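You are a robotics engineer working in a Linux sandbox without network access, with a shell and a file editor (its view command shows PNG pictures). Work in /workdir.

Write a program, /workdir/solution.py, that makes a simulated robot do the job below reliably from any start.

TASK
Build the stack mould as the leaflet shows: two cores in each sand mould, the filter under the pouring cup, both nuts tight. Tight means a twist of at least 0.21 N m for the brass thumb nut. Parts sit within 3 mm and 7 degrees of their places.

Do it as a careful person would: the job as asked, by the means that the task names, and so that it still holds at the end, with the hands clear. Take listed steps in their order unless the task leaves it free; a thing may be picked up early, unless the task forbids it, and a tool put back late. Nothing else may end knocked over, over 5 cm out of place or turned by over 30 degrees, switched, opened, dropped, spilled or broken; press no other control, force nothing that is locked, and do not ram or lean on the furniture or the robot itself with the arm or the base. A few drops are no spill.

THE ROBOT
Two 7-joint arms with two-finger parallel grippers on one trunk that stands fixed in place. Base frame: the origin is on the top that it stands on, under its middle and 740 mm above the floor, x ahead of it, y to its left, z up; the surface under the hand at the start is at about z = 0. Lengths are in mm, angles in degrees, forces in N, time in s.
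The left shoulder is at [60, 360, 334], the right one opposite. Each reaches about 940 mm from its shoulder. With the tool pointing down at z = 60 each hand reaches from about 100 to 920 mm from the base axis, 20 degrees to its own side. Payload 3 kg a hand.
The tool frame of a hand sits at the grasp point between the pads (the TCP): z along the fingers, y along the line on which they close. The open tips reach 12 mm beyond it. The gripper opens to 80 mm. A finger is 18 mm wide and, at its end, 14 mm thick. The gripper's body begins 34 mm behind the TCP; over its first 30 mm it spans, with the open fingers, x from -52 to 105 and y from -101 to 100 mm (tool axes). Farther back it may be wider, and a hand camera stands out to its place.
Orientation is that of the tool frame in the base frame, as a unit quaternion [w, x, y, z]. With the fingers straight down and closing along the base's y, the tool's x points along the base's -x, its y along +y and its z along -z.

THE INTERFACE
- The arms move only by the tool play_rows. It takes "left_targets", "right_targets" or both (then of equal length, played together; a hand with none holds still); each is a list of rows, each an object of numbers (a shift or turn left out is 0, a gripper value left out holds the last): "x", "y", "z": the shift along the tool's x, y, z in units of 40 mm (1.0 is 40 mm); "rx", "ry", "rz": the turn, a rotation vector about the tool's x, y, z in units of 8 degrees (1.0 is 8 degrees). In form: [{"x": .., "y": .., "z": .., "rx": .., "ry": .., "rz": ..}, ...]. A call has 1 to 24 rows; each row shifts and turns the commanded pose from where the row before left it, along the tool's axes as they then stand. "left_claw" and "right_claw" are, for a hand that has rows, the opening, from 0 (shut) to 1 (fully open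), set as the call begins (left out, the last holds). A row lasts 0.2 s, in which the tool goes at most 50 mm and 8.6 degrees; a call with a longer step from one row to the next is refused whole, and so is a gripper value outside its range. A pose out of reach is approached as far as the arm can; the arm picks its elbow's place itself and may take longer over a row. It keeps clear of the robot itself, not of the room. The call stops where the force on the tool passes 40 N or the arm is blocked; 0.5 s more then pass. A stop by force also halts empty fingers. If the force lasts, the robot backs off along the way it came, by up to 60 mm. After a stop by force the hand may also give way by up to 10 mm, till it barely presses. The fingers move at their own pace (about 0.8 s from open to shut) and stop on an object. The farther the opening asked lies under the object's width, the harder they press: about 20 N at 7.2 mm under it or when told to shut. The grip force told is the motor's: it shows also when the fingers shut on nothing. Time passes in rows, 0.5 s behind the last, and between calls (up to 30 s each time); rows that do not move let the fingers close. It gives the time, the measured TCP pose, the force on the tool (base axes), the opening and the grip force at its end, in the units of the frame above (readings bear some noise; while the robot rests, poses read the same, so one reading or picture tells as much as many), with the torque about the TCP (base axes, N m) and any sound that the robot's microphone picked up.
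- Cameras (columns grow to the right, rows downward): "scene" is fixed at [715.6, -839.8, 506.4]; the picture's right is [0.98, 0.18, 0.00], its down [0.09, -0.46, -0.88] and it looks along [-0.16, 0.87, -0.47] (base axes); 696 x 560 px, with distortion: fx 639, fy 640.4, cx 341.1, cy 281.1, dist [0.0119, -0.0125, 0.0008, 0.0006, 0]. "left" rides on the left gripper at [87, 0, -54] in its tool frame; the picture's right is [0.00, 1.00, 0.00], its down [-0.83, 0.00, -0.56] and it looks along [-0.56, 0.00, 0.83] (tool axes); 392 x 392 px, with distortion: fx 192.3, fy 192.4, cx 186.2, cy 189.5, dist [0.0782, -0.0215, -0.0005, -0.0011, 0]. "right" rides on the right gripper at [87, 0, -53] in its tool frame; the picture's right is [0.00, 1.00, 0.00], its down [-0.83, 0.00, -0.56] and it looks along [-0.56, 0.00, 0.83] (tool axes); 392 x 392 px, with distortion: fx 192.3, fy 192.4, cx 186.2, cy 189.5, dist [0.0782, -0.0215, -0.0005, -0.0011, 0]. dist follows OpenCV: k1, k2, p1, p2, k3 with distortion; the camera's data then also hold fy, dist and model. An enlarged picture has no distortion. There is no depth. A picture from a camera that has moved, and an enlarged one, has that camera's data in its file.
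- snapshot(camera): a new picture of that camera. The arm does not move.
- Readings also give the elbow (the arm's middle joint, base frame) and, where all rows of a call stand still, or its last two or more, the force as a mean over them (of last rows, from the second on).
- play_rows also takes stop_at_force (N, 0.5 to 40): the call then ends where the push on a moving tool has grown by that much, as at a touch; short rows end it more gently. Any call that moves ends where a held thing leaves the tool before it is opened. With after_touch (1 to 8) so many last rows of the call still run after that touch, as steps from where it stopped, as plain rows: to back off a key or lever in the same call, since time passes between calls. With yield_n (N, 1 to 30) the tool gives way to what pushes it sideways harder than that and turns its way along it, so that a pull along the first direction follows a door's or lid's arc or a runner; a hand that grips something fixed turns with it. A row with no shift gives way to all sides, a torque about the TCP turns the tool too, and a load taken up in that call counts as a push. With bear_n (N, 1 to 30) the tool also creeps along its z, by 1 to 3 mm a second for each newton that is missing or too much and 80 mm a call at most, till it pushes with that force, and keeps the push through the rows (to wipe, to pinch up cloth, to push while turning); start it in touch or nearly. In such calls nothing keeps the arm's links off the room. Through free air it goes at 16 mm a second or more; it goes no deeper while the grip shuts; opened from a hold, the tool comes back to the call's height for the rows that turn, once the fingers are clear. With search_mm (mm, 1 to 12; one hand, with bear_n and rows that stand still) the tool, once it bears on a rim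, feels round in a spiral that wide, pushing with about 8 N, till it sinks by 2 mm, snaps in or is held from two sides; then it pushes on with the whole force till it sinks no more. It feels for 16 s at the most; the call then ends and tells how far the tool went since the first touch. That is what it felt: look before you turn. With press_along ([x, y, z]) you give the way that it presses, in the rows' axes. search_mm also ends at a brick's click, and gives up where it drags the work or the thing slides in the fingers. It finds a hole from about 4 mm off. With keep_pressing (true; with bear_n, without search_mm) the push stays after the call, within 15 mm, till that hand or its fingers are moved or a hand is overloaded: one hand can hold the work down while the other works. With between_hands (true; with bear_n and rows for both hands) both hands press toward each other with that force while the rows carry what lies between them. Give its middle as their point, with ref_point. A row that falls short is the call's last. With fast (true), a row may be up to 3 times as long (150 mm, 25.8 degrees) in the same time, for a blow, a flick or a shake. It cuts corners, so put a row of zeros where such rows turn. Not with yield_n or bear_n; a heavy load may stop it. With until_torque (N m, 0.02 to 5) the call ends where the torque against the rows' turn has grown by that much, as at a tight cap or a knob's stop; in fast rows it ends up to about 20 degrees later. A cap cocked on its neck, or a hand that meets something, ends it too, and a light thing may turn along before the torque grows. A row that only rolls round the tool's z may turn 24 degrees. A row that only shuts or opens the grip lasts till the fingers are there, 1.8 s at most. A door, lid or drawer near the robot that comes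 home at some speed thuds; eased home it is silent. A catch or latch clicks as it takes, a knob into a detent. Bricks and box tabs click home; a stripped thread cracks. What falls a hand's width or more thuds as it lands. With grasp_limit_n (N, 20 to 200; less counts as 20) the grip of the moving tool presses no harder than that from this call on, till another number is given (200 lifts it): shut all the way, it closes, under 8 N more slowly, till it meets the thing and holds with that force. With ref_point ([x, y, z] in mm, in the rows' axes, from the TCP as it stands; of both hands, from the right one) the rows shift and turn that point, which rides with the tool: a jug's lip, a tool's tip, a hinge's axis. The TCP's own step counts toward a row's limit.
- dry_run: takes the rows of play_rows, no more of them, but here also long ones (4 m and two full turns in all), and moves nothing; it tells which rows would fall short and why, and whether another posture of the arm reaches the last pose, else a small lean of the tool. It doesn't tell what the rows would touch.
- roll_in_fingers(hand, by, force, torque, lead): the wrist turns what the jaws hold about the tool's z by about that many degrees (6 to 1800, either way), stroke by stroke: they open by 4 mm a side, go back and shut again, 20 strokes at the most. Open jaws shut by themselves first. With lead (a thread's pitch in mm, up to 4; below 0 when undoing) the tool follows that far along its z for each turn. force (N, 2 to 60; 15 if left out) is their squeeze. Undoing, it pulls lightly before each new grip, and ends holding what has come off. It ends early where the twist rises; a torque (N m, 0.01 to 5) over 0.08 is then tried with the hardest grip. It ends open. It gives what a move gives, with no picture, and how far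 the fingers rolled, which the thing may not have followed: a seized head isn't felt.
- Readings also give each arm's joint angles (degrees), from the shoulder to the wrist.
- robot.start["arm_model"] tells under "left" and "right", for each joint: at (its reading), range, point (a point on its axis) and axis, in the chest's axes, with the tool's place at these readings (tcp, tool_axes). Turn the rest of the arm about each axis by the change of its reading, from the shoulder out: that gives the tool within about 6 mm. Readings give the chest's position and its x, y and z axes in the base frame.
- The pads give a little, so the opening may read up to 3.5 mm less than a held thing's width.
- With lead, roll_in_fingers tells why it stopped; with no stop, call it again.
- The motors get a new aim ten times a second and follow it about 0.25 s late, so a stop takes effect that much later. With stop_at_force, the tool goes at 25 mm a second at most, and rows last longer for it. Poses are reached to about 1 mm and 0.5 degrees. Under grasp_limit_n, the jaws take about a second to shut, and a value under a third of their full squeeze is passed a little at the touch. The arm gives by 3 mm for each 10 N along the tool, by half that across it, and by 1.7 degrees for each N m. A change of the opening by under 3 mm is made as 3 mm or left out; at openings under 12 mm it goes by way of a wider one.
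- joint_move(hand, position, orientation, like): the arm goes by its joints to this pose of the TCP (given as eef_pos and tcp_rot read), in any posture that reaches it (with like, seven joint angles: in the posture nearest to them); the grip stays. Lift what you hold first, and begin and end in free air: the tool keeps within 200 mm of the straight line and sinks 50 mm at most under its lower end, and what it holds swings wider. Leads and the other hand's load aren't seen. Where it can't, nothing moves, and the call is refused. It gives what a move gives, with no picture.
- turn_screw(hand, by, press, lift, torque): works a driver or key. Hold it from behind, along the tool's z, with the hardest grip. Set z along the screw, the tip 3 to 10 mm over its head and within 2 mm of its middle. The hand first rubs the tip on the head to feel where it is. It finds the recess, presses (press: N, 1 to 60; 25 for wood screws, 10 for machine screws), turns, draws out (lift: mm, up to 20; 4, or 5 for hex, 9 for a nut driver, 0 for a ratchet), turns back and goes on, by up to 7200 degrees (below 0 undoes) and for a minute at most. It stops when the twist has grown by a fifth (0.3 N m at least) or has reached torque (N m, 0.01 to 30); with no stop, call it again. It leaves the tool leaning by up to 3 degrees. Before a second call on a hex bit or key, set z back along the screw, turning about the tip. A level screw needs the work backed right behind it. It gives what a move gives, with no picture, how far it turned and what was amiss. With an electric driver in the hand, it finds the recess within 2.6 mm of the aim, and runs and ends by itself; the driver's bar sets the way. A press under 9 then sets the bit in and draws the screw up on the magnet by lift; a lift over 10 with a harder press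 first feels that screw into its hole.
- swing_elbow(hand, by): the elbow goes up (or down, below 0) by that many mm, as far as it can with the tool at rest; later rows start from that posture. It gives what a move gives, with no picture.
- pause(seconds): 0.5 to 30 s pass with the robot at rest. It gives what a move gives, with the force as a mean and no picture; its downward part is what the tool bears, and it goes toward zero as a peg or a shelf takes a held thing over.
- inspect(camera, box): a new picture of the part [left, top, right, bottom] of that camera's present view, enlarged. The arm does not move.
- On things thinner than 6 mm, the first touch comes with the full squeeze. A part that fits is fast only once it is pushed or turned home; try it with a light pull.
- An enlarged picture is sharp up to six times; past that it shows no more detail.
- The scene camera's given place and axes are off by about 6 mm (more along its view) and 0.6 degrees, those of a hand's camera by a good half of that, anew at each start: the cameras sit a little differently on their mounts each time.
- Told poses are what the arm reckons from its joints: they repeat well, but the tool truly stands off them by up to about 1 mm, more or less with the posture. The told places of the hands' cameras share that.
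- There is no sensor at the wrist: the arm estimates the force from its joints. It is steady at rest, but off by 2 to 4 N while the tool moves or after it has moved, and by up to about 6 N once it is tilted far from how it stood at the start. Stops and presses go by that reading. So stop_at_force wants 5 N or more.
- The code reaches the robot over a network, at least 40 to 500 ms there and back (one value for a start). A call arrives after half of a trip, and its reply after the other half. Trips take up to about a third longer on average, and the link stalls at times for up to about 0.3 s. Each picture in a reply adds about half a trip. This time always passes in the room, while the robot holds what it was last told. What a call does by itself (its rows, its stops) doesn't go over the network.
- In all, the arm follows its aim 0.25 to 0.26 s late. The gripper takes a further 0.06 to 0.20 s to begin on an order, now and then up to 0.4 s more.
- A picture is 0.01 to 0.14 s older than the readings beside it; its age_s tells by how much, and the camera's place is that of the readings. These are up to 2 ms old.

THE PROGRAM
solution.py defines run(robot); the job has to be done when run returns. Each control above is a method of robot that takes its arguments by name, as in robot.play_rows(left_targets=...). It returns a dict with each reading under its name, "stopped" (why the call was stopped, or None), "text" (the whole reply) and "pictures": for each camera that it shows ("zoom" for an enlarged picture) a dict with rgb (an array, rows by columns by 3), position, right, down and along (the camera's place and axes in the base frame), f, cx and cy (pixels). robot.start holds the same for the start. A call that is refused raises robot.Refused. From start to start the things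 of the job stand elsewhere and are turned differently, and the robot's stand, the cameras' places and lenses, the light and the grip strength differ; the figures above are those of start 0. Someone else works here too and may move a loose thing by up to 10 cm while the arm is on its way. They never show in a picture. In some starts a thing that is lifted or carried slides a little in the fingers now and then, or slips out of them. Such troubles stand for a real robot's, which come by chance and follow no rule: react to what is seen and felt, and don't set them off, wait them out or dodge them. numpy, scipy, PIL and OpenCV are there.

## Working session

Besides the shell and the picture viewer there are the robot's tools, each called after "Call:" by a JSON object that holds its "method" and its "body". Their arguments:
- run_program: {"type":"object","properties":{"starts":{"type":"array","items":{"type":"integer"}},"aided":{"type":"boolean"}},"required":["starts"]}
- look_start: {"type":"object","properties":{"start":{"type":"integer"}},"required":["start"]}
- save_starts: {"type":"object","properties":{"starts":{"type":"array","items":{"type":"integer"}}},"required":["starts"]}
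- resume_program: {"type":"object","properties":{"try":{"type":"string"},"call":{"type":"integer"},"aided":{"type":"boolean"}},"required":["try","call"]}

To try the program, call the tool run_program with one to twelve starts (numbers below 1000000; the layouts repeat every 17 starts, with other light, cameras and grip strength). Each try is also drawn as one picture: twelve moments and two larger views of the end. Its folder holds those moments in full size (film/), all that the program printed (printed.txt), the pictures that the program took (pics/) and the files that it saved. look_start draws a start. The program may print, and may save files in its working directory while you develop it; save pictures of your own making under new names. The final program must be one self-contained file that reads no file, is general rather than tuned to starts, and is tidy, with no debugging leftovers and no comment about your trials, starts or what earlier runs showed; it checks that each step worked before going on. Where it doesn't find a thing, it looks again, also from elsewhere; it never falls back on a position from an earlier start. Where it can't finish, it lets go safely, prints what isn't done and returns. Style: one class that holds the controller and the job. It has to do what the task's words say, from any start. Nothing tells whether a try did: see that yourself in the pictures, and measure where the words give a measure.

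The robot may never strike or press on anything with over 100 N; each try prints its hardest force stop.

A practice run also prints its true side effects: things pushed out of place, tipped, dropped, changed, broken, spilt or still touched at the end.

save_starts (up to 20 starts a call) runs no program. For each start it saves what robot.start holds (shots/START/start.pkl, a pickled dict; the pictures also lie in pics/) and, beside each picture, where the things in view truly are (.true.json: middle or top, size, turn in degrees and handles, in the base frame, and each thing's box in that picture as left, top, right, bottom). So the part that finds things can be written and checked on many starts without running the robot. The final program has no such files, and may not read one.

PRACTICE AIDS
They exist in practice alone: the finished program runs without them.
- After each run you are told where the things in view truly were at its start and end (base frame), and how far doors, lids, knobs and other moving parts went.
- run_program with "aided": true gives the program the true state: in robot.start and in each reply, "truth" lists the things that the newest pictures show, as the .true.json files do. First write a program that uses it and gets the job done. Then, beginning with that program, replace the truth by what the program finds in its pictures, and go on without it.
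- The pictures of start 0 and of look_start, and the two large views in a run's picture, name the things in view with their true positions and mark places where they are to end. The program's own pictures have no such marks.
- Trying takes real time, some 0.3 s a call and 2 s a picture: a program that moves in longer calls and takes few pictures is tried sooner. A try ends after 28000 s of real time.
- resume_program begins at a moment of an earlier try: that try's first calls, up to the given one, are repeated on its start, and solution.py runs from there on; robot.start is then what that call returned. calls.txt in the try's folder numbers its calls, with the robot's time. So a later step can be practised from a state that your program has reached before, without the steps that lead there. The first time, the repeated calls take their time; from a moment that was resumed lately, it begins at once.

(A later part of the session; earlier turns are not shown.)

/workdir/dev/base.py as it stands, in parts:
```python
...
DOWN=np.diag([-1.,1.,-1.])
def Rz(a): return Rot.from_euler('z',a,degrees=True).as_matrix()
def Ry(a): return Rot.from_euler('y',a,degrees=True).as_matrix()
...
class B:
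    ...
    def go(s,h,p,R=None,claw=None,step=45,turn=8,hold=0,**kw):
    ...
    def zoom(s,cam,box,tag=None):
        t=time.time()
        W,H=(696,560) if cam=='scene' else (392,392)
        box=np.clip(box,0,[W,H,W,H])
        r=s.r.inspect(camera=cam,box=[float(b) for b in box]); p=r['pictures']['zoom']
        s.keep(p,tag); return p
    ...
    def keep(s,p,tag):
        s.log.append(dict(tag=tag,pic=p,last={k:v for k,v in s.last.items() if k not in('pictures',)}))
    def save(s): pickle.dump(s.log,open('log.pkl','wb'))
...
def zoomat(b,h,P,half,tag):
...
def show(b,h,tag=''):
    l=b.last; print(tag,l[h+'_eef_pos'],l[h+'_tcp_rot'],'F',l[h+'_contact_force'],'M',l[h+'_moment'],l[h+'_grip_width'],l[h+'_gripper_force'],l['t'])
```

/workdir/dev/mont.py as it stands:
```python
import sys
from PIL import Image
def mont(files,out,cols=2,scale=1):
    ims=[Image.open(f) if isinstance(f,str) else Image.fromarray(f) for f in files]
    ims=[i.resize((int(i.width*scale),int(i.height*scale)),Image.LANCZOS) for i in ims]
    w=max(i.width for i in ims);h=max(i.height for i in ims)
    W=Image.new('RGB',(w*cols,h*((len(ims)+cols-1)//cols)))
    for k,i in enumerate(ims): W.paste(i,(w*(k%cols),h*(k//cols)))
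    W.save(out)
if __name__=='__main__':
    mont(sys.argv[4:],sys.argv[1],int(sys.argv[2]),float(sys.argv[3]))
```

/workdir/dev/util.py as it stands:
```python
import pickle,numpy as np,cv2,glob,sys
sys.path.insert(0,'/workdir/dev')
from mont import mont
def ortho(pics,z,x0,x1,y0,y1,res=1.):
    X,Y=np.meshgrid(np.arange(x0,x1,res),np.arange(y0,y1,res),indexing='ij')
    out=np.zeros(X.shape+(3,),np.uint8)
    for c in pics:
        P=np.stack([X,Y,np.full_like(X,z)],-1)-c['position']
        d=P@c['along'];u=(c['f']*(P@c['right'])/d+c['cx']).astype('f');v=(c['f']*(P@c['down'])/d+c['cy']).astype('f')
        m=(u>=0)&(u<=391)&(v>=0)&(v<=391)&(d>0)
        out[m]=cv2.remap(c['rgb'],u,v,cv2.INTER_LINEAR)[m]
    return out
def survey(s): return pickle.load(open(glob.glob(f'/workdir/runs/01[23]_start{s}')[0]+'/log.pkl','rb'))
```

View /workdir/m1.png

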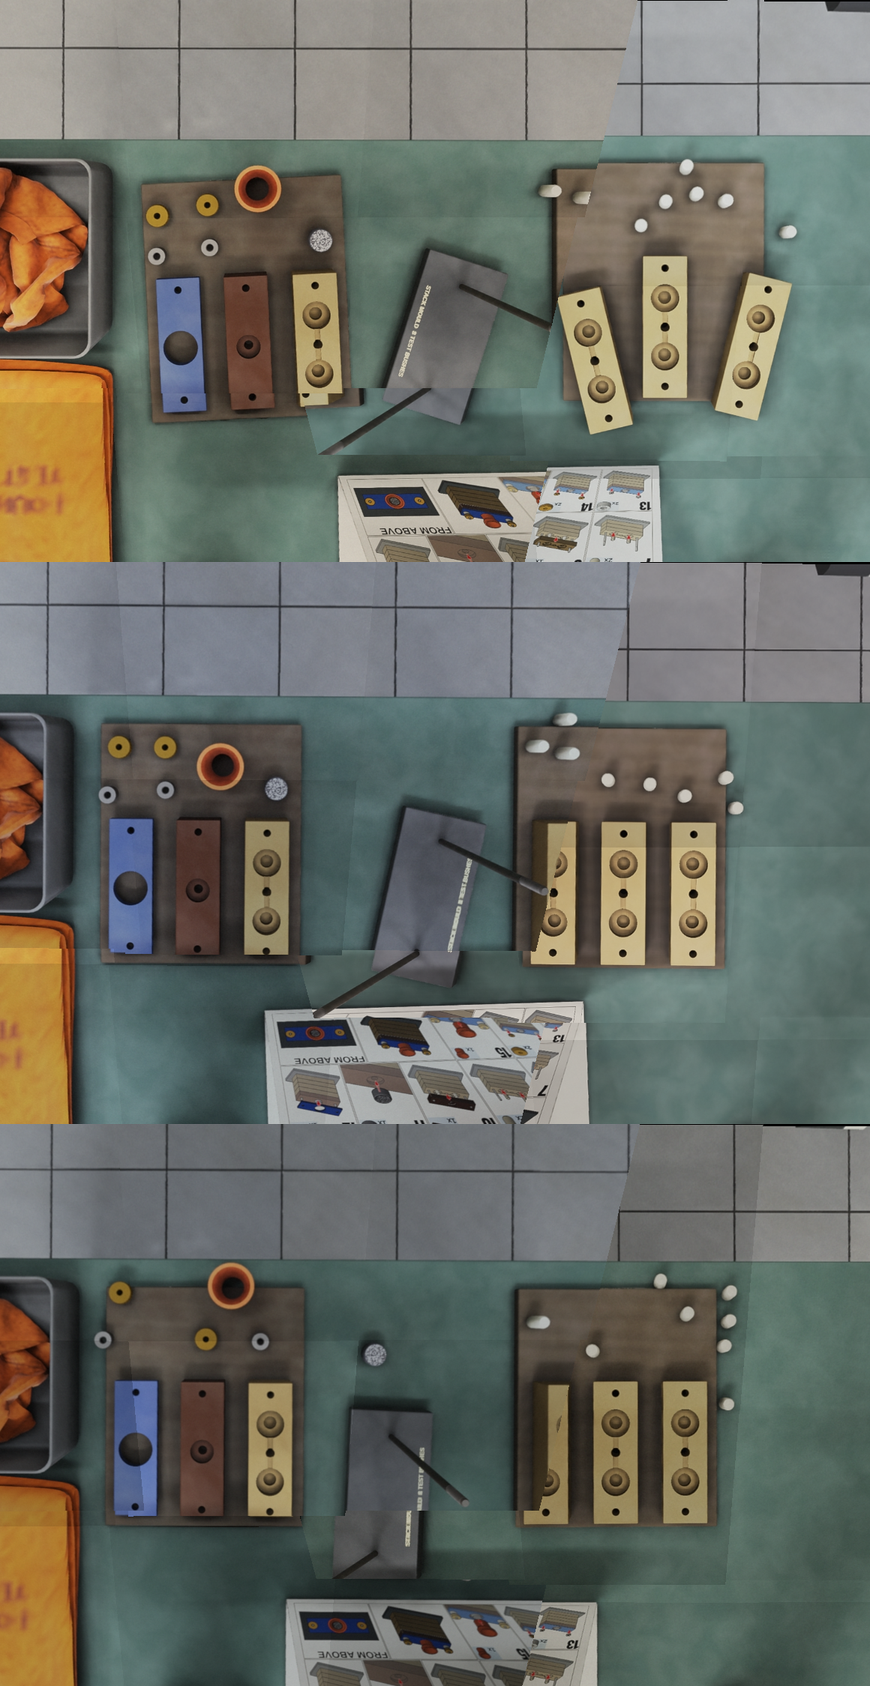

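```bash
cd /workdir; cat > dev/e8.py <<'E'
def tr(b,name,near,cam):
    r=b.r.snapshot(camera=cam); b.keep(r['pictures'][cam],'snap'); b.log[-1]['truth']=r['truth']
    T=[t for t in r['truth'] if name in t['name']]
    if not T: print('no',name,[t['name'] for t in r['truth']]); return None
    t=min(T,key=lambda t:np.linalg.norm(np.array(t['centre'])-near)); print('TRUE',t['name'],t['centre'],t['size'],t['yaw'],t['tilt'],t['foot_top_z']); return t
def run(robot):
    b=B(robot)
    C=np.array([453,66,0.]); Y=Rz(-12); b.quiet=True
    def mould(h,y,level):
        R=Ry(12)@DOWN
        off=np.array([-37,21.8,5.8])
        P=np.array([465,y,38])+off
        b.go(h,P+[0,0,200],R,claw=26/80)
        b.go(h,P+[0,0,15],R,hold=1)
        b.go(h,P,R,step=5)
        b.go(h,P,R,claw=0,hold=4)
        b.go(h,P+[0,0,200],R,step=25)
        T=C+Y@(off+[0.8,0,0])
        b.go(h,T+[0,0,240],Y@R,step=25,hold=2)
        b.zoom(h,[40,60,330,350],'above')
        b.quiet=False
        b.go(h,T+[0,0,205],Y@R,step=4,stop_at_force=6)
        b.go(h,T+[0,0,level+25],Y@R,step=10,stop_at_force=10)
        b.quiet=True
        p=b.cmd[h][0]
        b.go(h,p,claw=22/80,hold=3)
        b.go(h,[p[0],p[1],260])
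        tr(b,'sand mould',C+[0,0,level+14],h)
    b.go('left',[480,400,335])
    mould('right',-102,17)
    mould('right',-190,45)
    mould('right',-278,73)
    b.go('right',[450,-300,300])
    h='left'
    mould(h,282,101)
    def slab(name,P,top,level):
        R=DOWN; off=np.array([-5,0,0.])
        P=np.array(P)+off
        b.go(h,[P[0],P[1],260],R,claw=1)
        b.go(h,P+[0,0,60],R,hold=1); b.zoom(h,[40,60,330,350],name+'_pre')
        b.go(h,P,R,step=10)
        b.go(h,P,R,claw=0,hold=4); show(b,h,name)
        b.go(h,[P[0],P[1],240],R,step=25)
        T=C+Y@off
        b.go(h,T+[0,0,205+top],Y@R,step=25,hold=2)
        b.zoom(h,[40,60,330,350],name+'_above'); tr(b,name,C+[0,0,210],h)
        b.quiet=False
        b.go(h,T+[0,0,185+top],Y@R,step=4,stop_at_force=6)
        b.go(h,T+[0,0,level+top-3],Y@R,step=10,stop_at_force=10)
        b.quiet=True
        p=b.cmd[h][0]
        b.go(h,p,claw=1,hold=3)
        b.go(h,[p[0],p[1],260])
        tr(b,name,C+[0,0,level+14],h)
    slab('cover',[465,370,30],20,129)
    def rnd(name,near,up,T,low,op,yaw=0,force=6):
        R=DOWN
        b.go(h,[near[0],near[1],260],R,claw=op/80)
        b.go(h,np.array(near)+[0,0,80],R,hold=1); t=tr(b,name,near,h); zoomat(b,h,t['centre'],40,name+'_pre')
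        P=np.array([t['centre'][0],t['centre'][1],t['foot_top_z'][0]+up])
        b.go(h,P+[0,0,30],R,hold=1); b.go(h,P,R,step=10)
        b.go(h,P,R,claw=0,hold=4); show(b,h,name)
        b.go(h,[P[0],P[1],240],R,step=25)
        b.go(h,T+[0,0,240],Rz(yaw)@R,step=25)
        b.go(h,T+[0,0,low+up+25],step=25,hold=2); tr(b,name,b.cmd[h][0],h); b.zoom(h,[110,190,270,350],name+'_above')
        b.quiet=False
        b.go(h,T+[0,0,low+up-8],step=3,stop_at_force=force)
        b.quiet=True
        tr(b,name,b.cmd[h][0],h)
    def rel(op):
        p=b.cmd[h][0]
        b.go(h,p,claw=op/80,hold=3); b.go(h,[p[0],p[1],260])
    rnd('filter',[595,270,19],22,C,145,45,-12); rel(40); tr(b,'filter',C,h)
    slab('plate',[465,458,32.5],12.5,153)
    rnd('collar',[592,415,16],15,C+Y@[75,0,0],161,40,-12); rel(35); tr(b,'collar',C+Y@[75,0,160],h)
    rnd('collar',[585,491,16],15,C+Y@[-75,0,0],161,40,-12); rel(35); tr(b,'collar',C+Y@[-75,0,160],h)
    rnd('nut',[650,414,17],16,C+Y@[75,0,0],192,45,-12)
    b.save()
E
cat dev/base.py dev/e8.py > solution.py
```

```text
(no output)
```

Call:
{"method": "run_program", "body": {"starts": [7], "aided": true}}

```text
start 7: the program crashed; ended at 149 s after 98 calls; force stops 0; side effects: none; picture: runs/014_start7/film.png
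truly, at the start (base frame, mm): mould stack base middle [453.0, 66.0, 97.0], turned -12.0 degrees; sand mould middle [465.0, -278.0, 24.0], turned -180.0 degrees; white core middle [604.0, -223.0, 22.0], turned 91.0 degrees; white core middle [589.0, -268.0, 22.0], turned 29.0 degrees; sand mould middle [465.0, -190.0, 24.0], turned -180.0 degrees; white core middle [613.0, -321.0, 22.0], turned -120.0 degrees; white core middle [574.0, -337.0, 12.0], turned 48.0 degrees; sand mould middle [465.0, -102.0, 24.0], turned -180.0 degrees; white core middle [609.0, -169.0, 22.0], turned -155.0 degrees; white core middle [644.0, -110.0, 22.0], turned 94.0 degrees; sand mould middle [465.0, 282.0, 24.0], turned 180.0 degrees; white core middle [653.0, -71.0, 22.0], turned 113.0 degrees; white core middle [689.0, -115.0, 12.0], turned -147.0 degrees; brown cover mould middle [465.0, 370.0, 22.0], turned 180.0 degrees; foam filter middle [595.0, 270.0, 19.0], turned 90.0 degrees; blue clamp plate middle [465.0, 458.0, 24.0], turned 180.0 degrees
truly, at the end (base frame, mm): mould stack base middle [453.0, 66.0, 97.0], turned -12.0 degrees; sand mould middle [403.0, -95.0, 27.0], turned -133.0 degrees; white core middle [604.0, -225.0, 22.0], turned 92.0 degrees; white core middle [589.0, -270.0, 22.0], turned 30.0 degrees; sand mould middle [453.0, 66.0, 81.0], turned 168.0 degrees; white core middle [614.0, -323.0, 22.0], turned -120.0 degrees; white core middle [574.0, -337.0, 12.0], turned 48.0 degrees; sand mould middle [452.0, 67.0, 31.0], turned 168.0 degrees; white core middle [608.0, -171.0, 22.0], turned -154.0 degrees; white core middle [643.0, -111.0, 22.0], turned 95.0 degrees; sand mould middle [443.0, 7.0, 41.0], turned 168.0 degrees; white core middle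 [652.0, -72.0, 22.0], turned 113.0 degrees; white core middle [689.0, -115.0, 12.0], turned -147.0 degrees; brown cover mould middle [440.0, 19.0, 65.0], turned 168.0 degrees; foam filter middle [451.0, 69.0, 103.0], turned 78.0 degrees; blue clamp plate middle [452.0, 67.0, 99.0], turned 168.0 degrees
[453.0, 66.0, 211.0] [180.0, 56.0, 24.0] 168.0 1 [197.0, 225.0]
l [448.1  67.  205. ] err [ 0.3 -0.6 16. ] rot [ 0.25  0.2  -0.07] F [-1.5, 0.2, -4.3] M [0.03, -0.24, -0.05] w 55.8 40.9 STOP t 96.8
l [448.1  67.  146. ] err [ 0.2 -0.1 74.5] rot [ 0.35  0.08 -0.07] F [-1.4, 2.1, -2.9] M [-0.24, -0.14, 0.04] w 55.8 40.4 STOP t 97.9
TRUE brown cover mould [454.0, 66.0, 207.0] [180.0, 56.0, 24.0] 168.0 0 [195.0, 220.0]
TRUE foam filter [595.0, 270.0, 19.0] [30.0, 30.0, 18.0] 90.0 0 [10.0, 28.0]
filter [594.7, 271.6, 32.6] [-0.001, 0.002, 1.0, 0.003] F [-0.3, -0.3, 0.7] M [-0.05, 0.07, -0.08] 28.4 40.7 109.6
TRUE foam filter [451.0, 67.0, 189.0] [30.0, 30.0, 18.0] 78.0 1 [179.0, 198.0]
l [453.  66. 159.] err [0.1 0.1 0.1] rot [-0.44  0.16 -0.07] F [0.3, -2.0, -0.8] M [0.12, 0.01, -0.08] w 29.0 41.3  t 118.9
TRUE foam filter [451.0, 67.0, 156.0] [30.0, 30.0, 18.0] 78.0 1 [147.0, 165.0]
TRUE foam filter [451.0, 69.0, 103.0] [30.0, 30.0, 18.0] 78.0 4 [93.0, 114.0]
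plate [460.8, 460.0, 37.9] [0.001, -0.003, 1.0, 0.014] F [-0.7, 2.2, 5.2] M [0.25, -0.26, -0.16] 55.4 41.0 131.0
TRUE blue clamp plate [451.0, 67.0, 203.0] [180.0, 56.0, 8.0] 168.0 2 [198.0, 209.0]
l [448.1  67.  197.5] err [-0.6  0.3  0.5] rot [-0.42  0.39 -0.07] F [0.2, 0.9, -0.7] M [-0.21, -0.1, 0.15] w 55.4 40.6  t 139.4
l [448.1  67.  162.5] err [-0.2  0.6  1.3] rot [-0.43  0.28 -0.07] F [4.2, -0.4, -0.4] M [-0.17, 0.1, -0.09] w 55.4 41.2  t 141.3
TRUE blue clamp plate [452.0, 67.0, 99.0] [180.0, 56.0, 8.0] 168.0 4 [93.0, 105.0]
no collar ['mould stack base', 'sand mould', 'white core', 'white core', 'sand mould', 'white core', 'white core', 'sand mould', 'white core', 'white core', 'sand mould', 'white core', 'white core', 'brown cover mould', 'foam filter', 'blue clamp plate']
Traceback (most recent call last):
  File "solution.py", line 148, in run
    rnd('collar',[592,415,16],15,C+Y@[75,0,0],161,40,-12); rel(35); tr(b,'collar',C+Y@[75,0,160],h)
    ~~~^^^^^^^^^^^^^^^^^^^^^^^^^^^^^^^^^^^^^^^^^^^^^^^^^^
  File "solution.py", line 132, in rnd
    b.go(h,np.array(near)+[0,0,80],R,hold=1); t=tr(b,name,near,h); zoomat(b,h,t['centre'],40,name+'_pre')
                                                                              ~^^^^^^^^^^
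TypeError: 'NoneType' object is not subscriptable
```

```bash
cd /workdir; cat runs/014_start7/printed.txt | head -30
```

```text
r [422.1  94.9 210.8] err [0.3 0.4 0.7] rot [ 0.    0.01 -0.11] F [0.9, 0.1, -5.5] M [0.31, 0.01, 0.05] w 11.2 40.8  t 14.6
r [422.1  94.9  47.8] err [0.3 0.4 3.7] rot [ 0.08 -0.36 -0.11] F [-0.4, -0.1, -3.0] M [0.13, -0.12, 0.06] w 11.2 41.3 STOP t 21.9
TRUE sand mould [452.0, 67.0, 31.0] [180.0, 56.0, 28.0] 168.0 0 [17.0, 45.0]
r [422.1  94.9 210.8] err [ 1.5 -1.1 11.2] rot [-0.35  0.04 -0.03] F [2.1, -1.6, -5.7] M [0.56, 0.02, -0.11] w 11.2 40.6 STOP t 39.6
r [422.1  94.9  75.8] err [-1.000e-01  1.000e-01  1.256e+02] rot [ 0.26 -0.72  0.02] F [0.2, 0.4, -3.6] M [0.25, -0.12, 0.29] w 11.6 41.1 STOP t 41.4
TRUE sand mould [452.0, 67.0, 31.0] [180.0, 56.0, 28.0] 168.0 0 [17.0, 45.0]
r [422.1  94.9 210.8] err [ 0.7 -3.  10.7] rot [0.41 1.24 0.53] F [-2.6, -7.2, -2.4] M [0.05, 0.09, 0.07] w 11.2 40.6 STOP t 59.4
r [422.1  94.9 103.8] err [  1.4  -2.5 117.6] rot [0.49 0.98 0.64] F [-1.6, -7.9, -1.7] M [0.07, 0.26, 0.06] w 11.2 40.9 STOP t 60.4
TRUE sand mould [452.0, 67.0, 31.0] [180.0, 56.0, 28.0] 168.0 0 [17.0, 45.0]
l [422.1  94.9 210.8] err [ 0.1  0.1 18.5] rot [-0.03 -0.46 -0.24] F [-1.1, -0.8, -3.1] M [0.04, -0.05, 0.01] w 11.6 40.6 STOP t 78.9
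l [422.1  94.9 131.8] err [ 0.1  0.2 97.5] rot [-0.04 -0.57 -0.24] F [-0.8, -1.2, -2.5] M [0.19, -0.09, -0.12] w 11.6 41.1 STOP t 79.9
TRUE sand mould [452.0, 67.0, 181.0] [180.0, 56.0, 28.0] 168.0 0 [167.0, 196.0]
cover [459.4, 370.0, 30.2] [-0.005, 0.003, 1.0, 0.0] F [0.6, -1.4, 2.8] M [-0.03, 0.2, 0.15] 55.8 41.0 89.7
TRUE brown cover mould [453.0, 66.0, 211.0] [180.0, 56.0, 24.0] 168.0 1 [197.0, 225.0]
l [448.1  67.  205. ] err [ 0.3 -0.6 16. ] rot [ 0.25  0.2  -0.07] F [-1.5, 0.2, -4.3] M [0.03, -0.24, -0.05] w 55.8 40.9 STOP t 96.8
l [448.1  67.  146. ] err [ 0.2 -0.1 74.5] rot [ 0.35  0.08 -0.07] F [-1.4, 2.1, -2.9] M [-0.24, -0.14, 0.04] w 55.8 40.4 STOP t 97.9
TRUE brown cover mould [454.0, 66.0, 207.0] [180.0, 56.0, 24.0] 168.0 0 [195.0, 220.0]
TRUE foam filter [595.0, 270.0, 19.0] [30.0, 30.0, 18.0] 90.0 0 [10.0, 28.0]
filter [594.7, 271.6, 32.6] [-0.001, 0.002, 1.0, 0.003] F [-0.3, -0.3, 0.7] M [-0.05, 0.07, -0.08] 28.4 40.7 109.6
TRUE foam filter [451.0, 67.0, 189.0] [30.0, 30.0, 18.0] 78.0 1 [179.0, 198.0]
l [453.  66. 159.] err [0.1 0.1 0.1] rot [-0.44  0.16 -0.07] F [0.3, -2.0, -0.8] M [0.12, 0.01, -0.08] w 29.0 41.3  t 118.9
TRUE foam filter [451.0, 67.0, 156.0] [30.0, 30.0, 18.0] 78.0 1 [147.0, 165.0]
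TRUE foam filter [451.0, 69.0, 103.0] [30.0, 30.0, 18.0] 78.0 4 [93.0, 114.0]
plate [460.8, 460.0, 37.9] [0.001, -0.003, 1.0, 0.014] F [-0.7, 2.2, 5.2] M [0.25, -0.26, -0.16] 55.4 41.0 131.0
TRUE blue clamp plate [451.0, 67.0, 203.0] [180.0, 56.0, 8.0] 168.0 2 [198.0, 209.0]
l [448.1  67.  197.5] err [-0.6  0.3  0.5] rot [-0.42  0.39 -0.07] F [0.2, 0.9, -0.7] M [-0.21, -0.1, 0.15] w 55.4 40.6  t 139.4
l [448.1  67.  162.5] err [-0.2  0.6  1.3] rot [-0.43  0.28 -0.07] F [4.2, -0.4, -0.4] M [-0.17, 0.1, -0.09] w 55.4 41.2  t 141.3
TRUE blue clamp plate [452.0, 67.0, 99.0] [180.0, 56.0, 8.0] 168.0 4 [93.0, 105.0]
no collar ['mould stack base', 'sand mould', 'white core', 'white core', 'sand mould', 'white core', 'white core', 'sand mould', 'white core', 'white core', 'sand mould', 'white core', 'white core', 'brown cover mould', 'foam filter', 'blue clamp plate']
Traceback (most recent call last):
```

View /workdir/runs/014_start7/film.png

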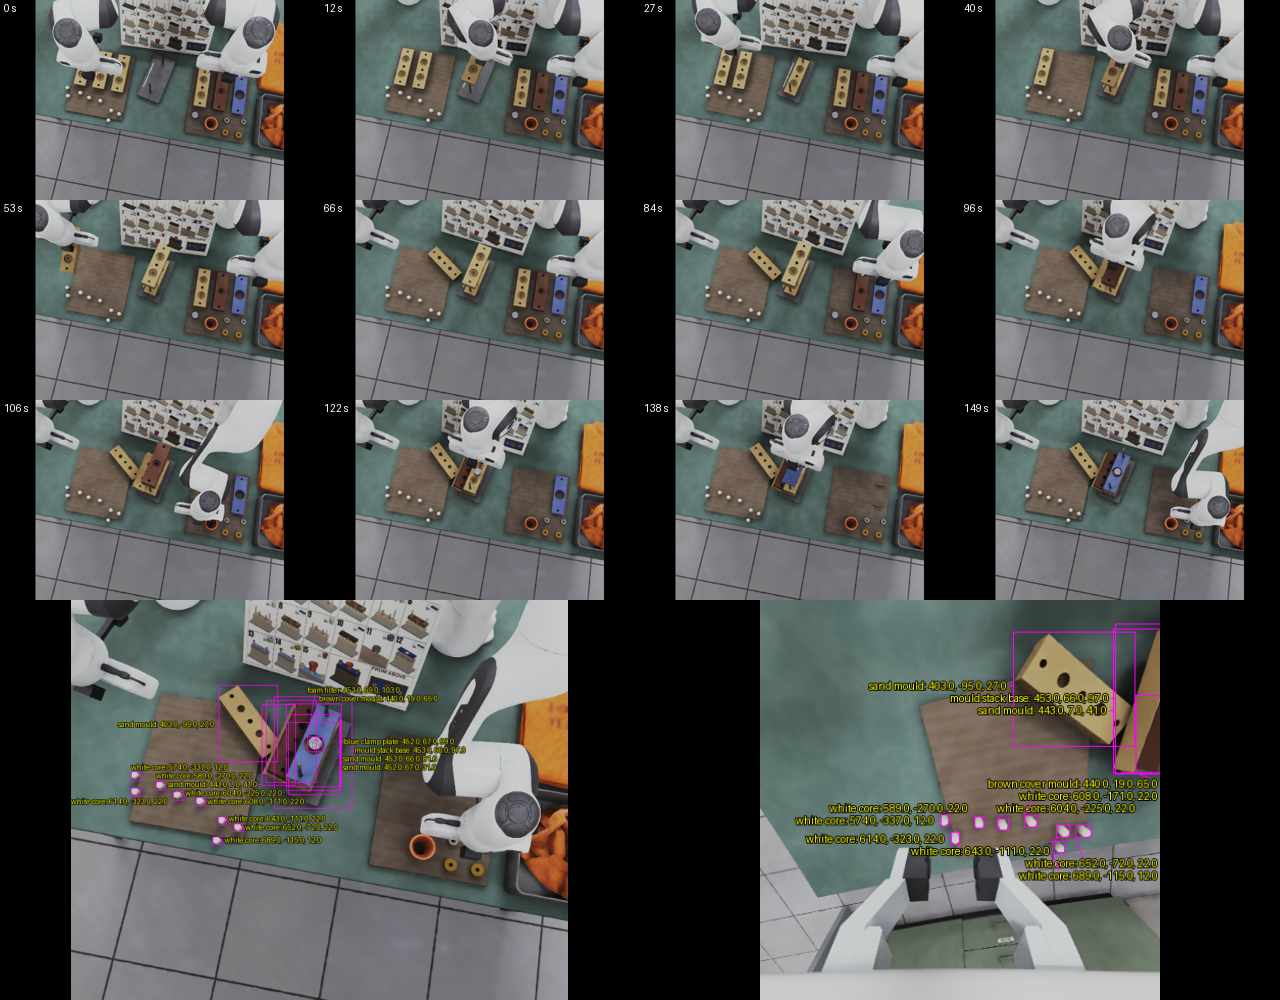

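```bash
cd /workdir; ls runs/014_start7/pics | head -70 | tr '\n' ' '; cat runs/014_start7/pics/$(ls runs/014_start7/pics | grep zoom | grep json | head -1); python - <<'E'
import glob,sys
sys.path.insert(0,'dev')
from mont import mont
f=sorted(glob.glob('runs/014_start7/pics/*.png'))
print(len(f))
mont(f[3:23],'m1.png',4,0.9)
E
```

```text
000_left.json 000_left.png 000_right.json 000_right.png 000_scene.json 000_scene.png 010_zoom.json 010_zoom.png 016_right.json 016_right.png 025_zoom.json 025_zoom.png 031_right.json 031_right.png 040_zoom.json 040_zoom.png 046_right.json 046_right.png 056_zoom.json 056_zoom.png 062_left.json 062_left.png 066_zoom.json 066_zoom.png 073_zoom.json 073_zoom.png 074_left.json 074_left.png 079_left.json 079_left.png 083_left.json 083_left.png 084_zoom.json 084_zoom.png 093_left.json 093_left.png 094_zoom.json 094_zoom.png 096_left.json 096_left.png 100_left.json 100_left.png 103_zoom.json 103_zoom.png 110_zoom.json 110_zoom.png 111_left.json 111_left.png 116_left.json 116_left.png 120_left.json 120_left.png {"position": [349.4, 110.2, 317.3], "right": [0.2063, 0.9785, 0.0001], "down": [0.906, -0.1911, 0.3776], "along": [0.3696, -0.0779, -0.926], "f": 269.3, "cx": 197.0, "cy": 175.8, "age_s": 0.099}26
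```

View /workdir/m1.png

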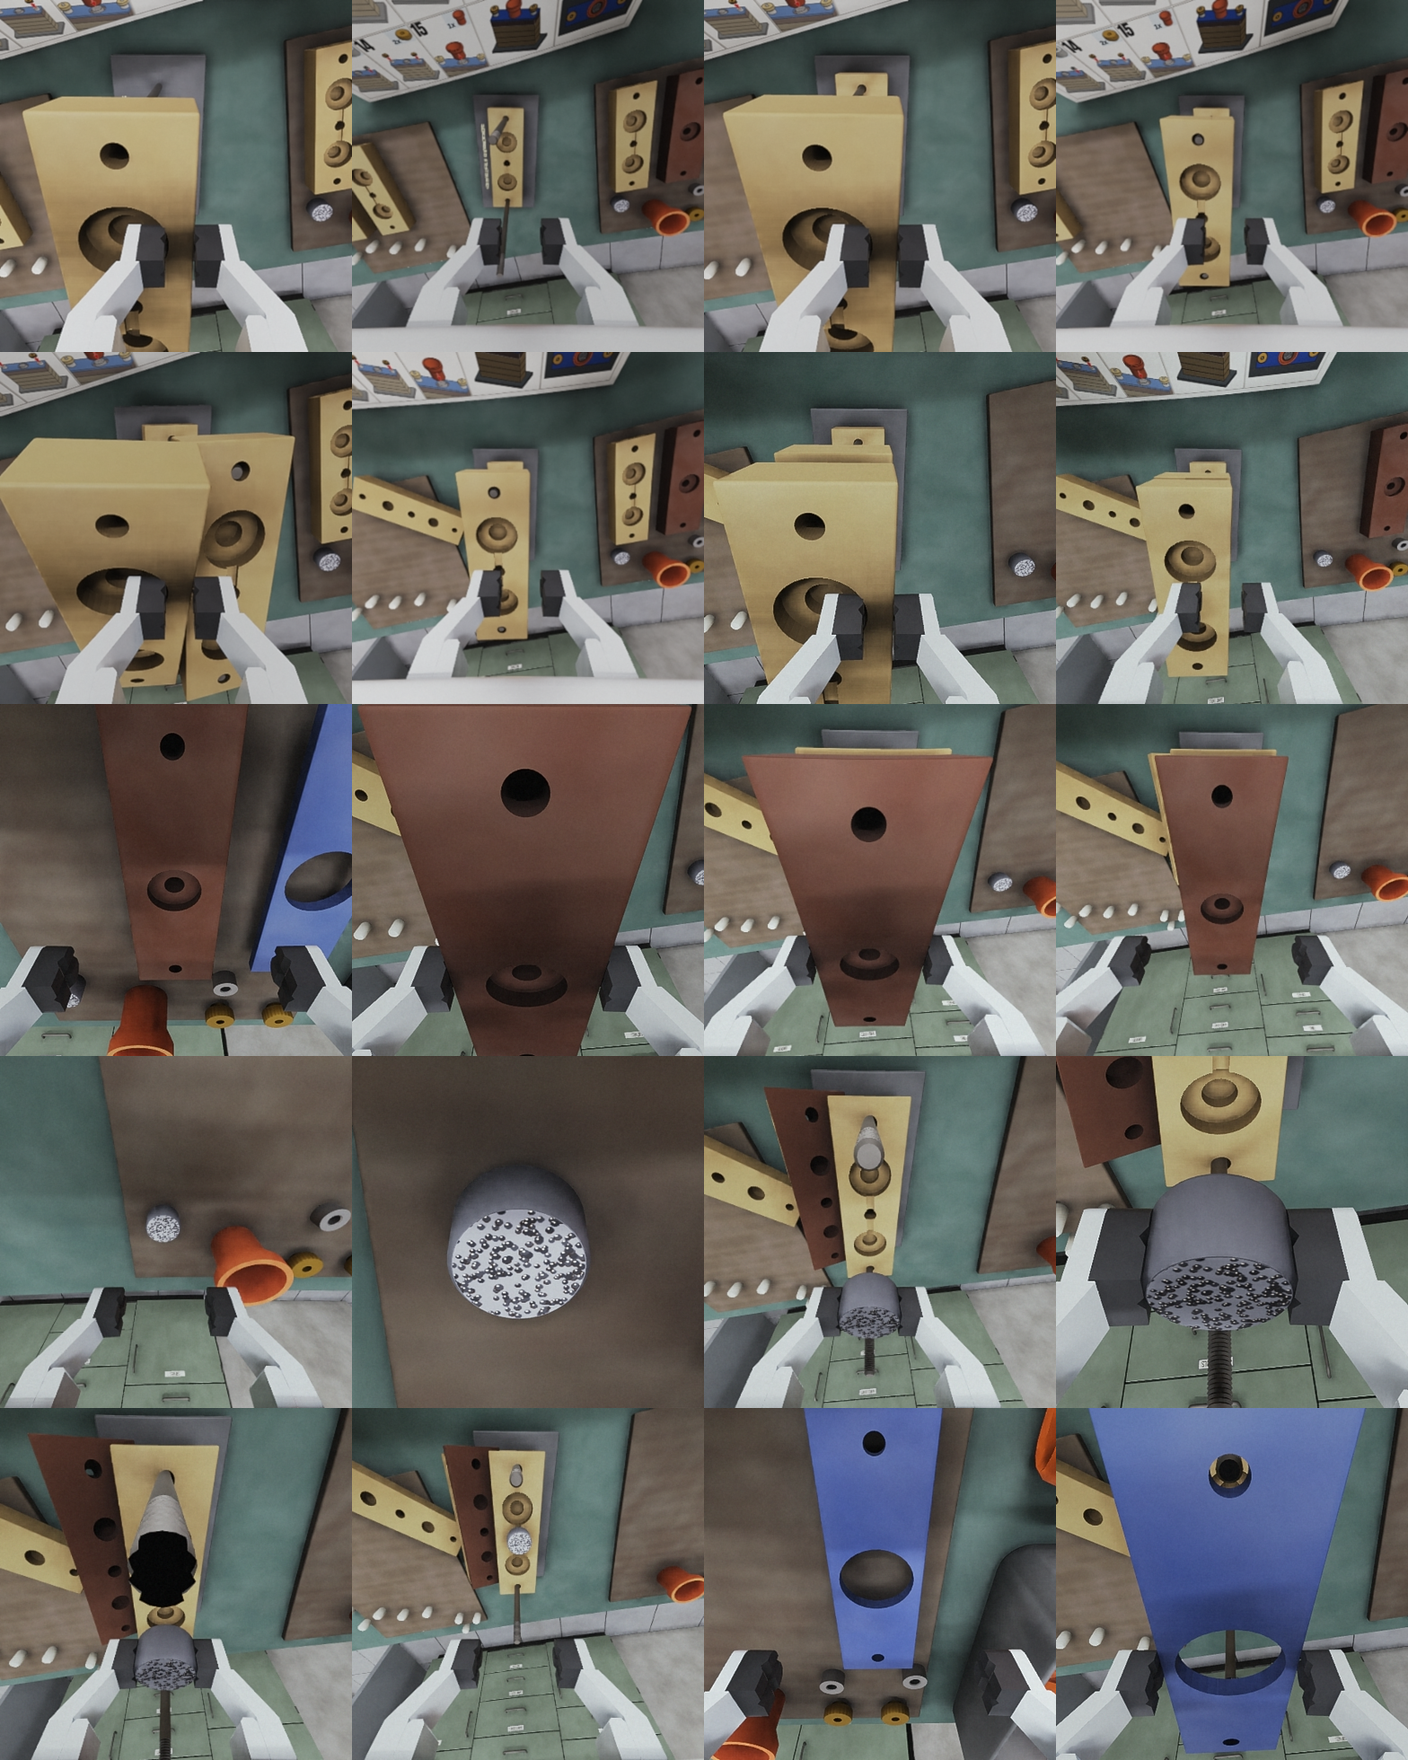

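```bash
cd /workdir
cat > /tmp/o.py <<'E'
import sys; sys.path.insert(0,'dev')
from util import *
import json
ims=[]
for s in range(17,34):
    L=survey(s)
    pics=[e['pic'] for e in L if e['tag'].startswith('left1_')]
    T=[]
    for c in ['scene','left','right']: T+=json.load(open(f'shots/{s-17}/pics/000_{c}.true.json'))['things']
    cv=[t for t in T if 'cover' in t['name']]
    c=np.array(cv[0]['centre']) if cv else np.array([465,370,0]); yaw=(cv[0]['yaw']%180-180) if cv and cv[0]['yaw']%180>90 else 0
    c=c[:2]+np.array([np.cos(np.radians(yaw)),np.sin(np.radians(yaw))])*110
    o=ortho(pics,15,c[0]-170,c[0]+170,c[1]-190,c[1]+230,1.)[::-1,::-1].copy()
    cv2.putText(o,str(s-17),(5,25),0,0.9,(255,255,0),2)
    ims.append(o)
mont(ims,'m1.png',4,0.9)
E
python /tmp/o.py
```

```text
(no output)
```

View /workdir/m1.png

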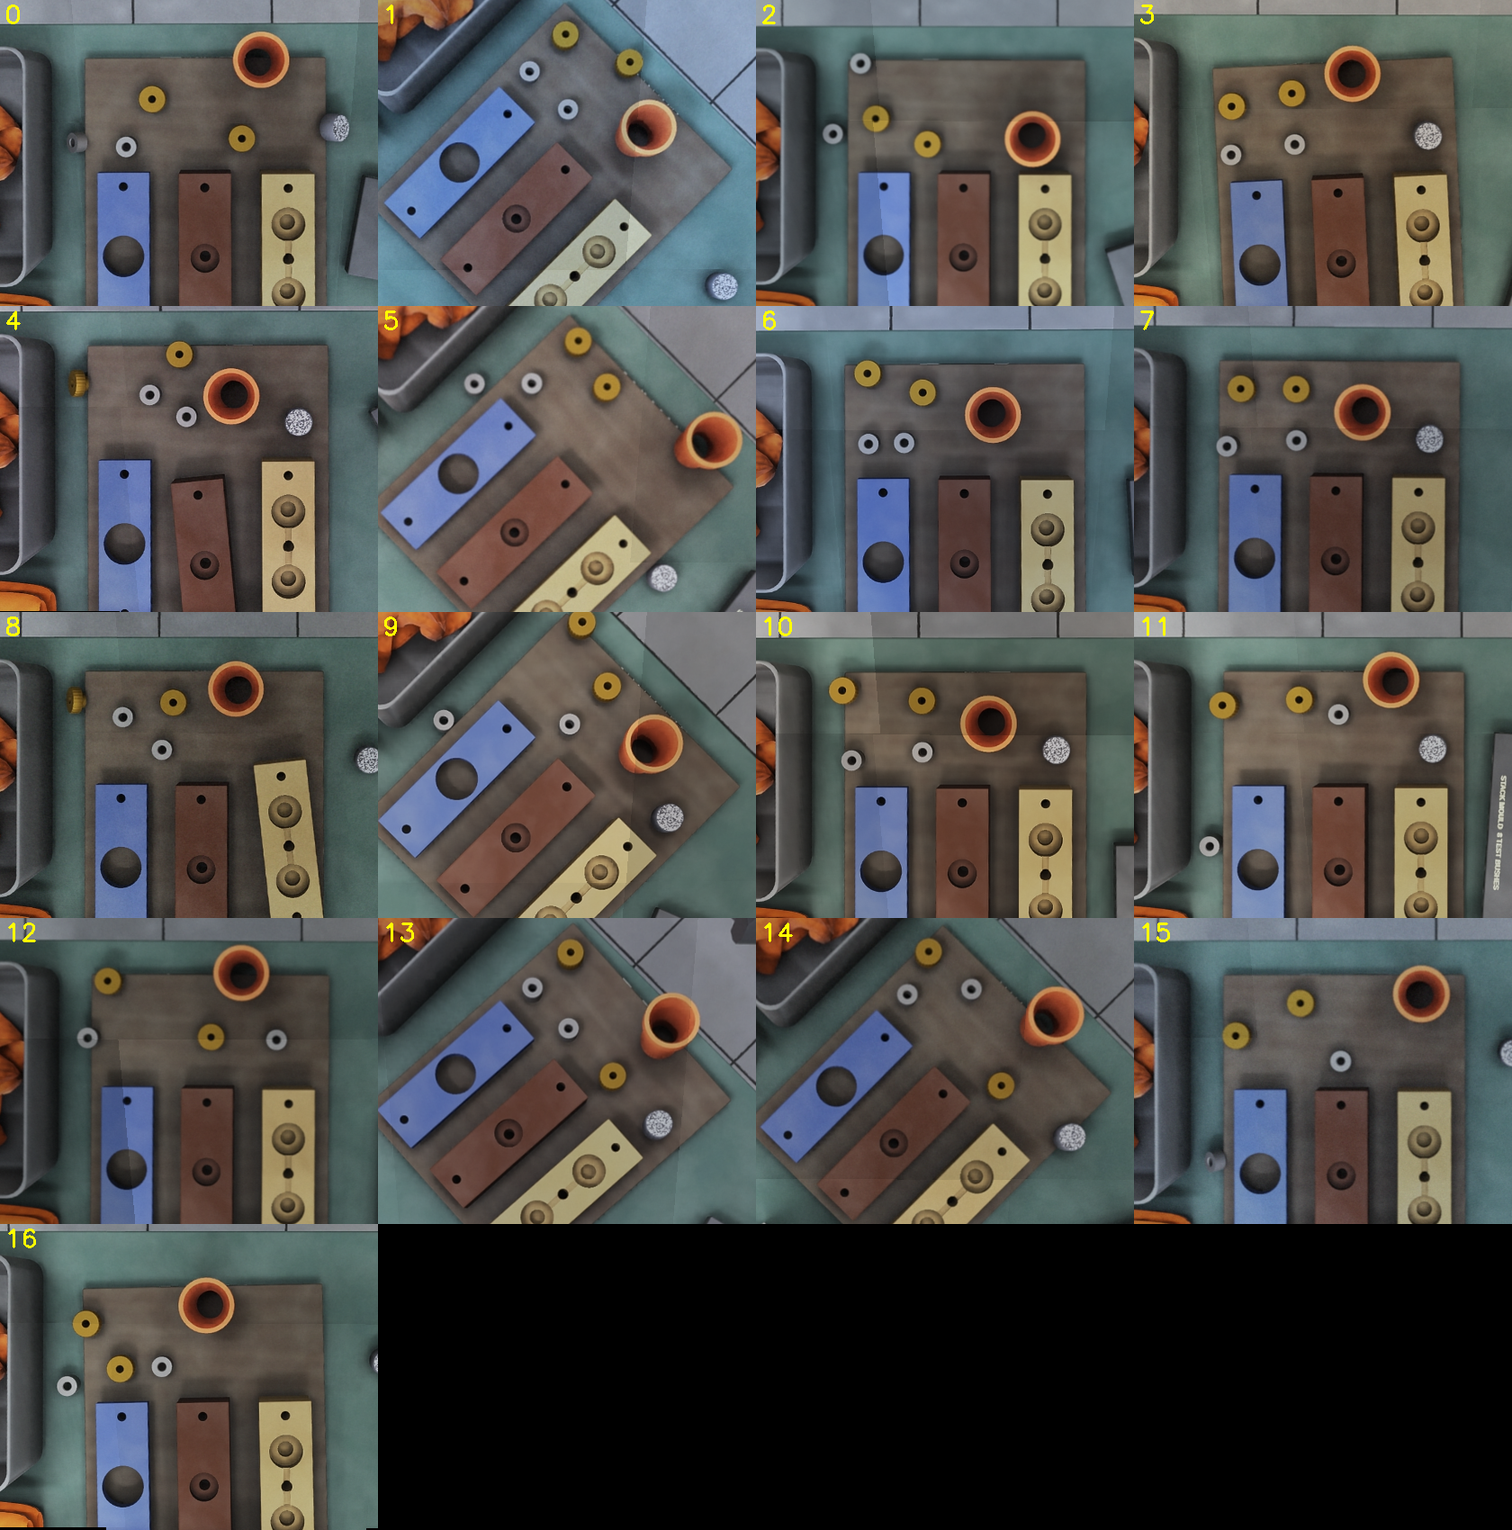

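```bash
cd /workdir; ls -l --time-style=full-iso runs/014_start7 | head; ls -l --time-style=full-iso runs/014_start7/pics | sed -n '2p;8p;$p'; ls -l --time-style=full-iso dev/e8.py; cat > /tmp/o.py <<'E'
import sys; sys.path.insert(0,'dev')
from util import *
L=survey(24)
A=[e['pic'] for e in L if e['tag'].startswith('left0_')];B=[e['pic'] for e in L if e['tag'].startswith('left1_')]
ims=[]
for z in (0,30,60,70,80,90,100,115):
    a=ortho(A,z,330,730,480,760,1.)[::-1,::-1];b=ortho(B,z,330,730,480,760,1.)[::-1,::-1]
    o=np.dstack([a.mean(2),b.mean(2),b.mean(2)]).astype('f');o=np.clip(o*1.6,0,255).astype('u1').copy()
    cv2.putText(o,str(z),(5,25),0,0.9,(255,255,0),2); ims.append(o)
mont(ims,'m1.png',4,1.2)
E
python /tmp/o.py
```

```text
total 1220
-rw-r--r-- 1 agent agent    1948 1970-01-01 00:00:00.000000000 +0000 calls.txt
drwxr-xr-x 2 agent agent    4096 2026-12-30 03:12:24.258513059 +0000 film
-rw-r--r-- 1 agent agent 1222337 1970-01-01 00:00:00.000000000 +0000 film.png
drwxr-xr-x 2 agent agent    4096 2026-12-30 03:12:15.559843570 +0000 pics
-rw-r--r-- 1 agent agent    4012 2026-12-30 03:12:15.578513449 +0000 printed.txt
-rw-r--r-- 1 agent agent    7261 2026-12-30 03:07:23.211761440 +0000 solution.py
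-rw-r--r-- 1 agent agent    273 1970-01-01 00:00:00.000000000 +0000 000_left.json
-rw-r--r-- 1 agent agent    194 1970-01-01 00:00:00.000000000 +0000 010_zoom.json
-rw-r--r-- 1 agent agent 203833 1970-01-01 00:00:00.000000000 +0000 120_left.png
-rw-r--r-- 1 agent agent 3427 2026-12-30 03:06:57.770527721 +0000 dev/e8.py
```

View /workdir/m1.png

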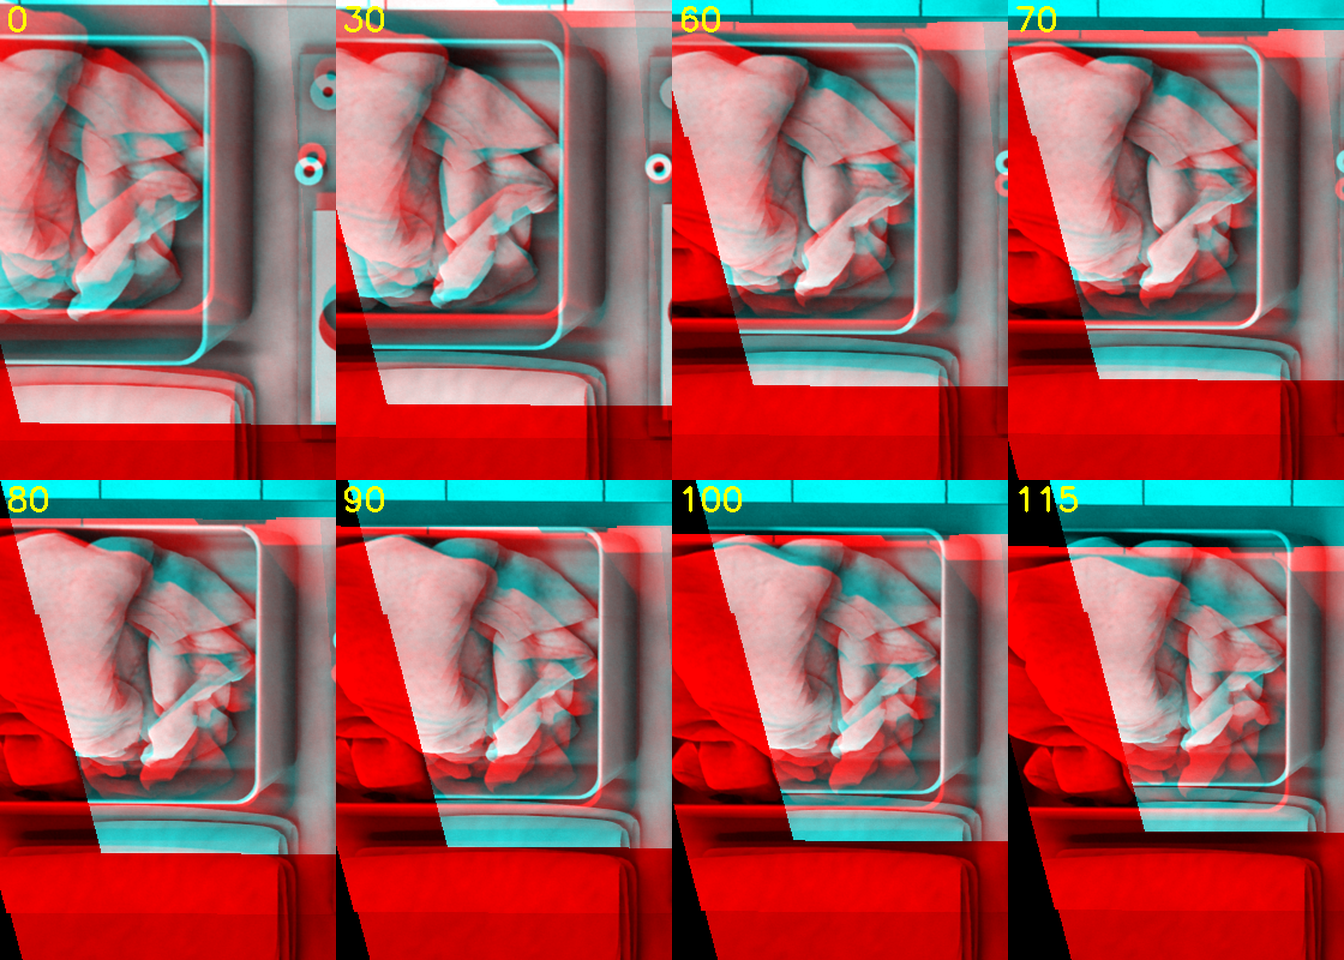

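```bash
cd /workdir
cat > /tmp/o.py <<'E'
import sys; sys.path.insert(0,'dev')
from util import *
import json
ims=[]
for s in range(17,34):
    L=survey(s)
    T={}
    for c in ['scene','left','right']:
        for t in json.load(open(f'shots/{s-17}/pics/000_{c}.true.json'))['things']: T[tuple(t['centre'])]=t
    for t in T.values():
        if 'core' in t['name'] and t['tilt']>10:
            c=t['centre']
            pics=[e['pic'] for e in L if e['tag'].startswith('right1_' if c[0]>450 else 'right0_')]
            o=ortho(pics,10,c[0]-50,c[0]+50,c[1]-50,c[1]+50,0.5)[::-1,::-1].copy()
            cv2.putText(o,f"{s-17} z{c[2]:.0f} t{t['tilt']}",(5,20),0,0.6,(255,255,0),2)
            ims.append(o)
mont(ims,'m1.png',7,1)
E
python /tmp/o.py
```

```text
(no output)
```

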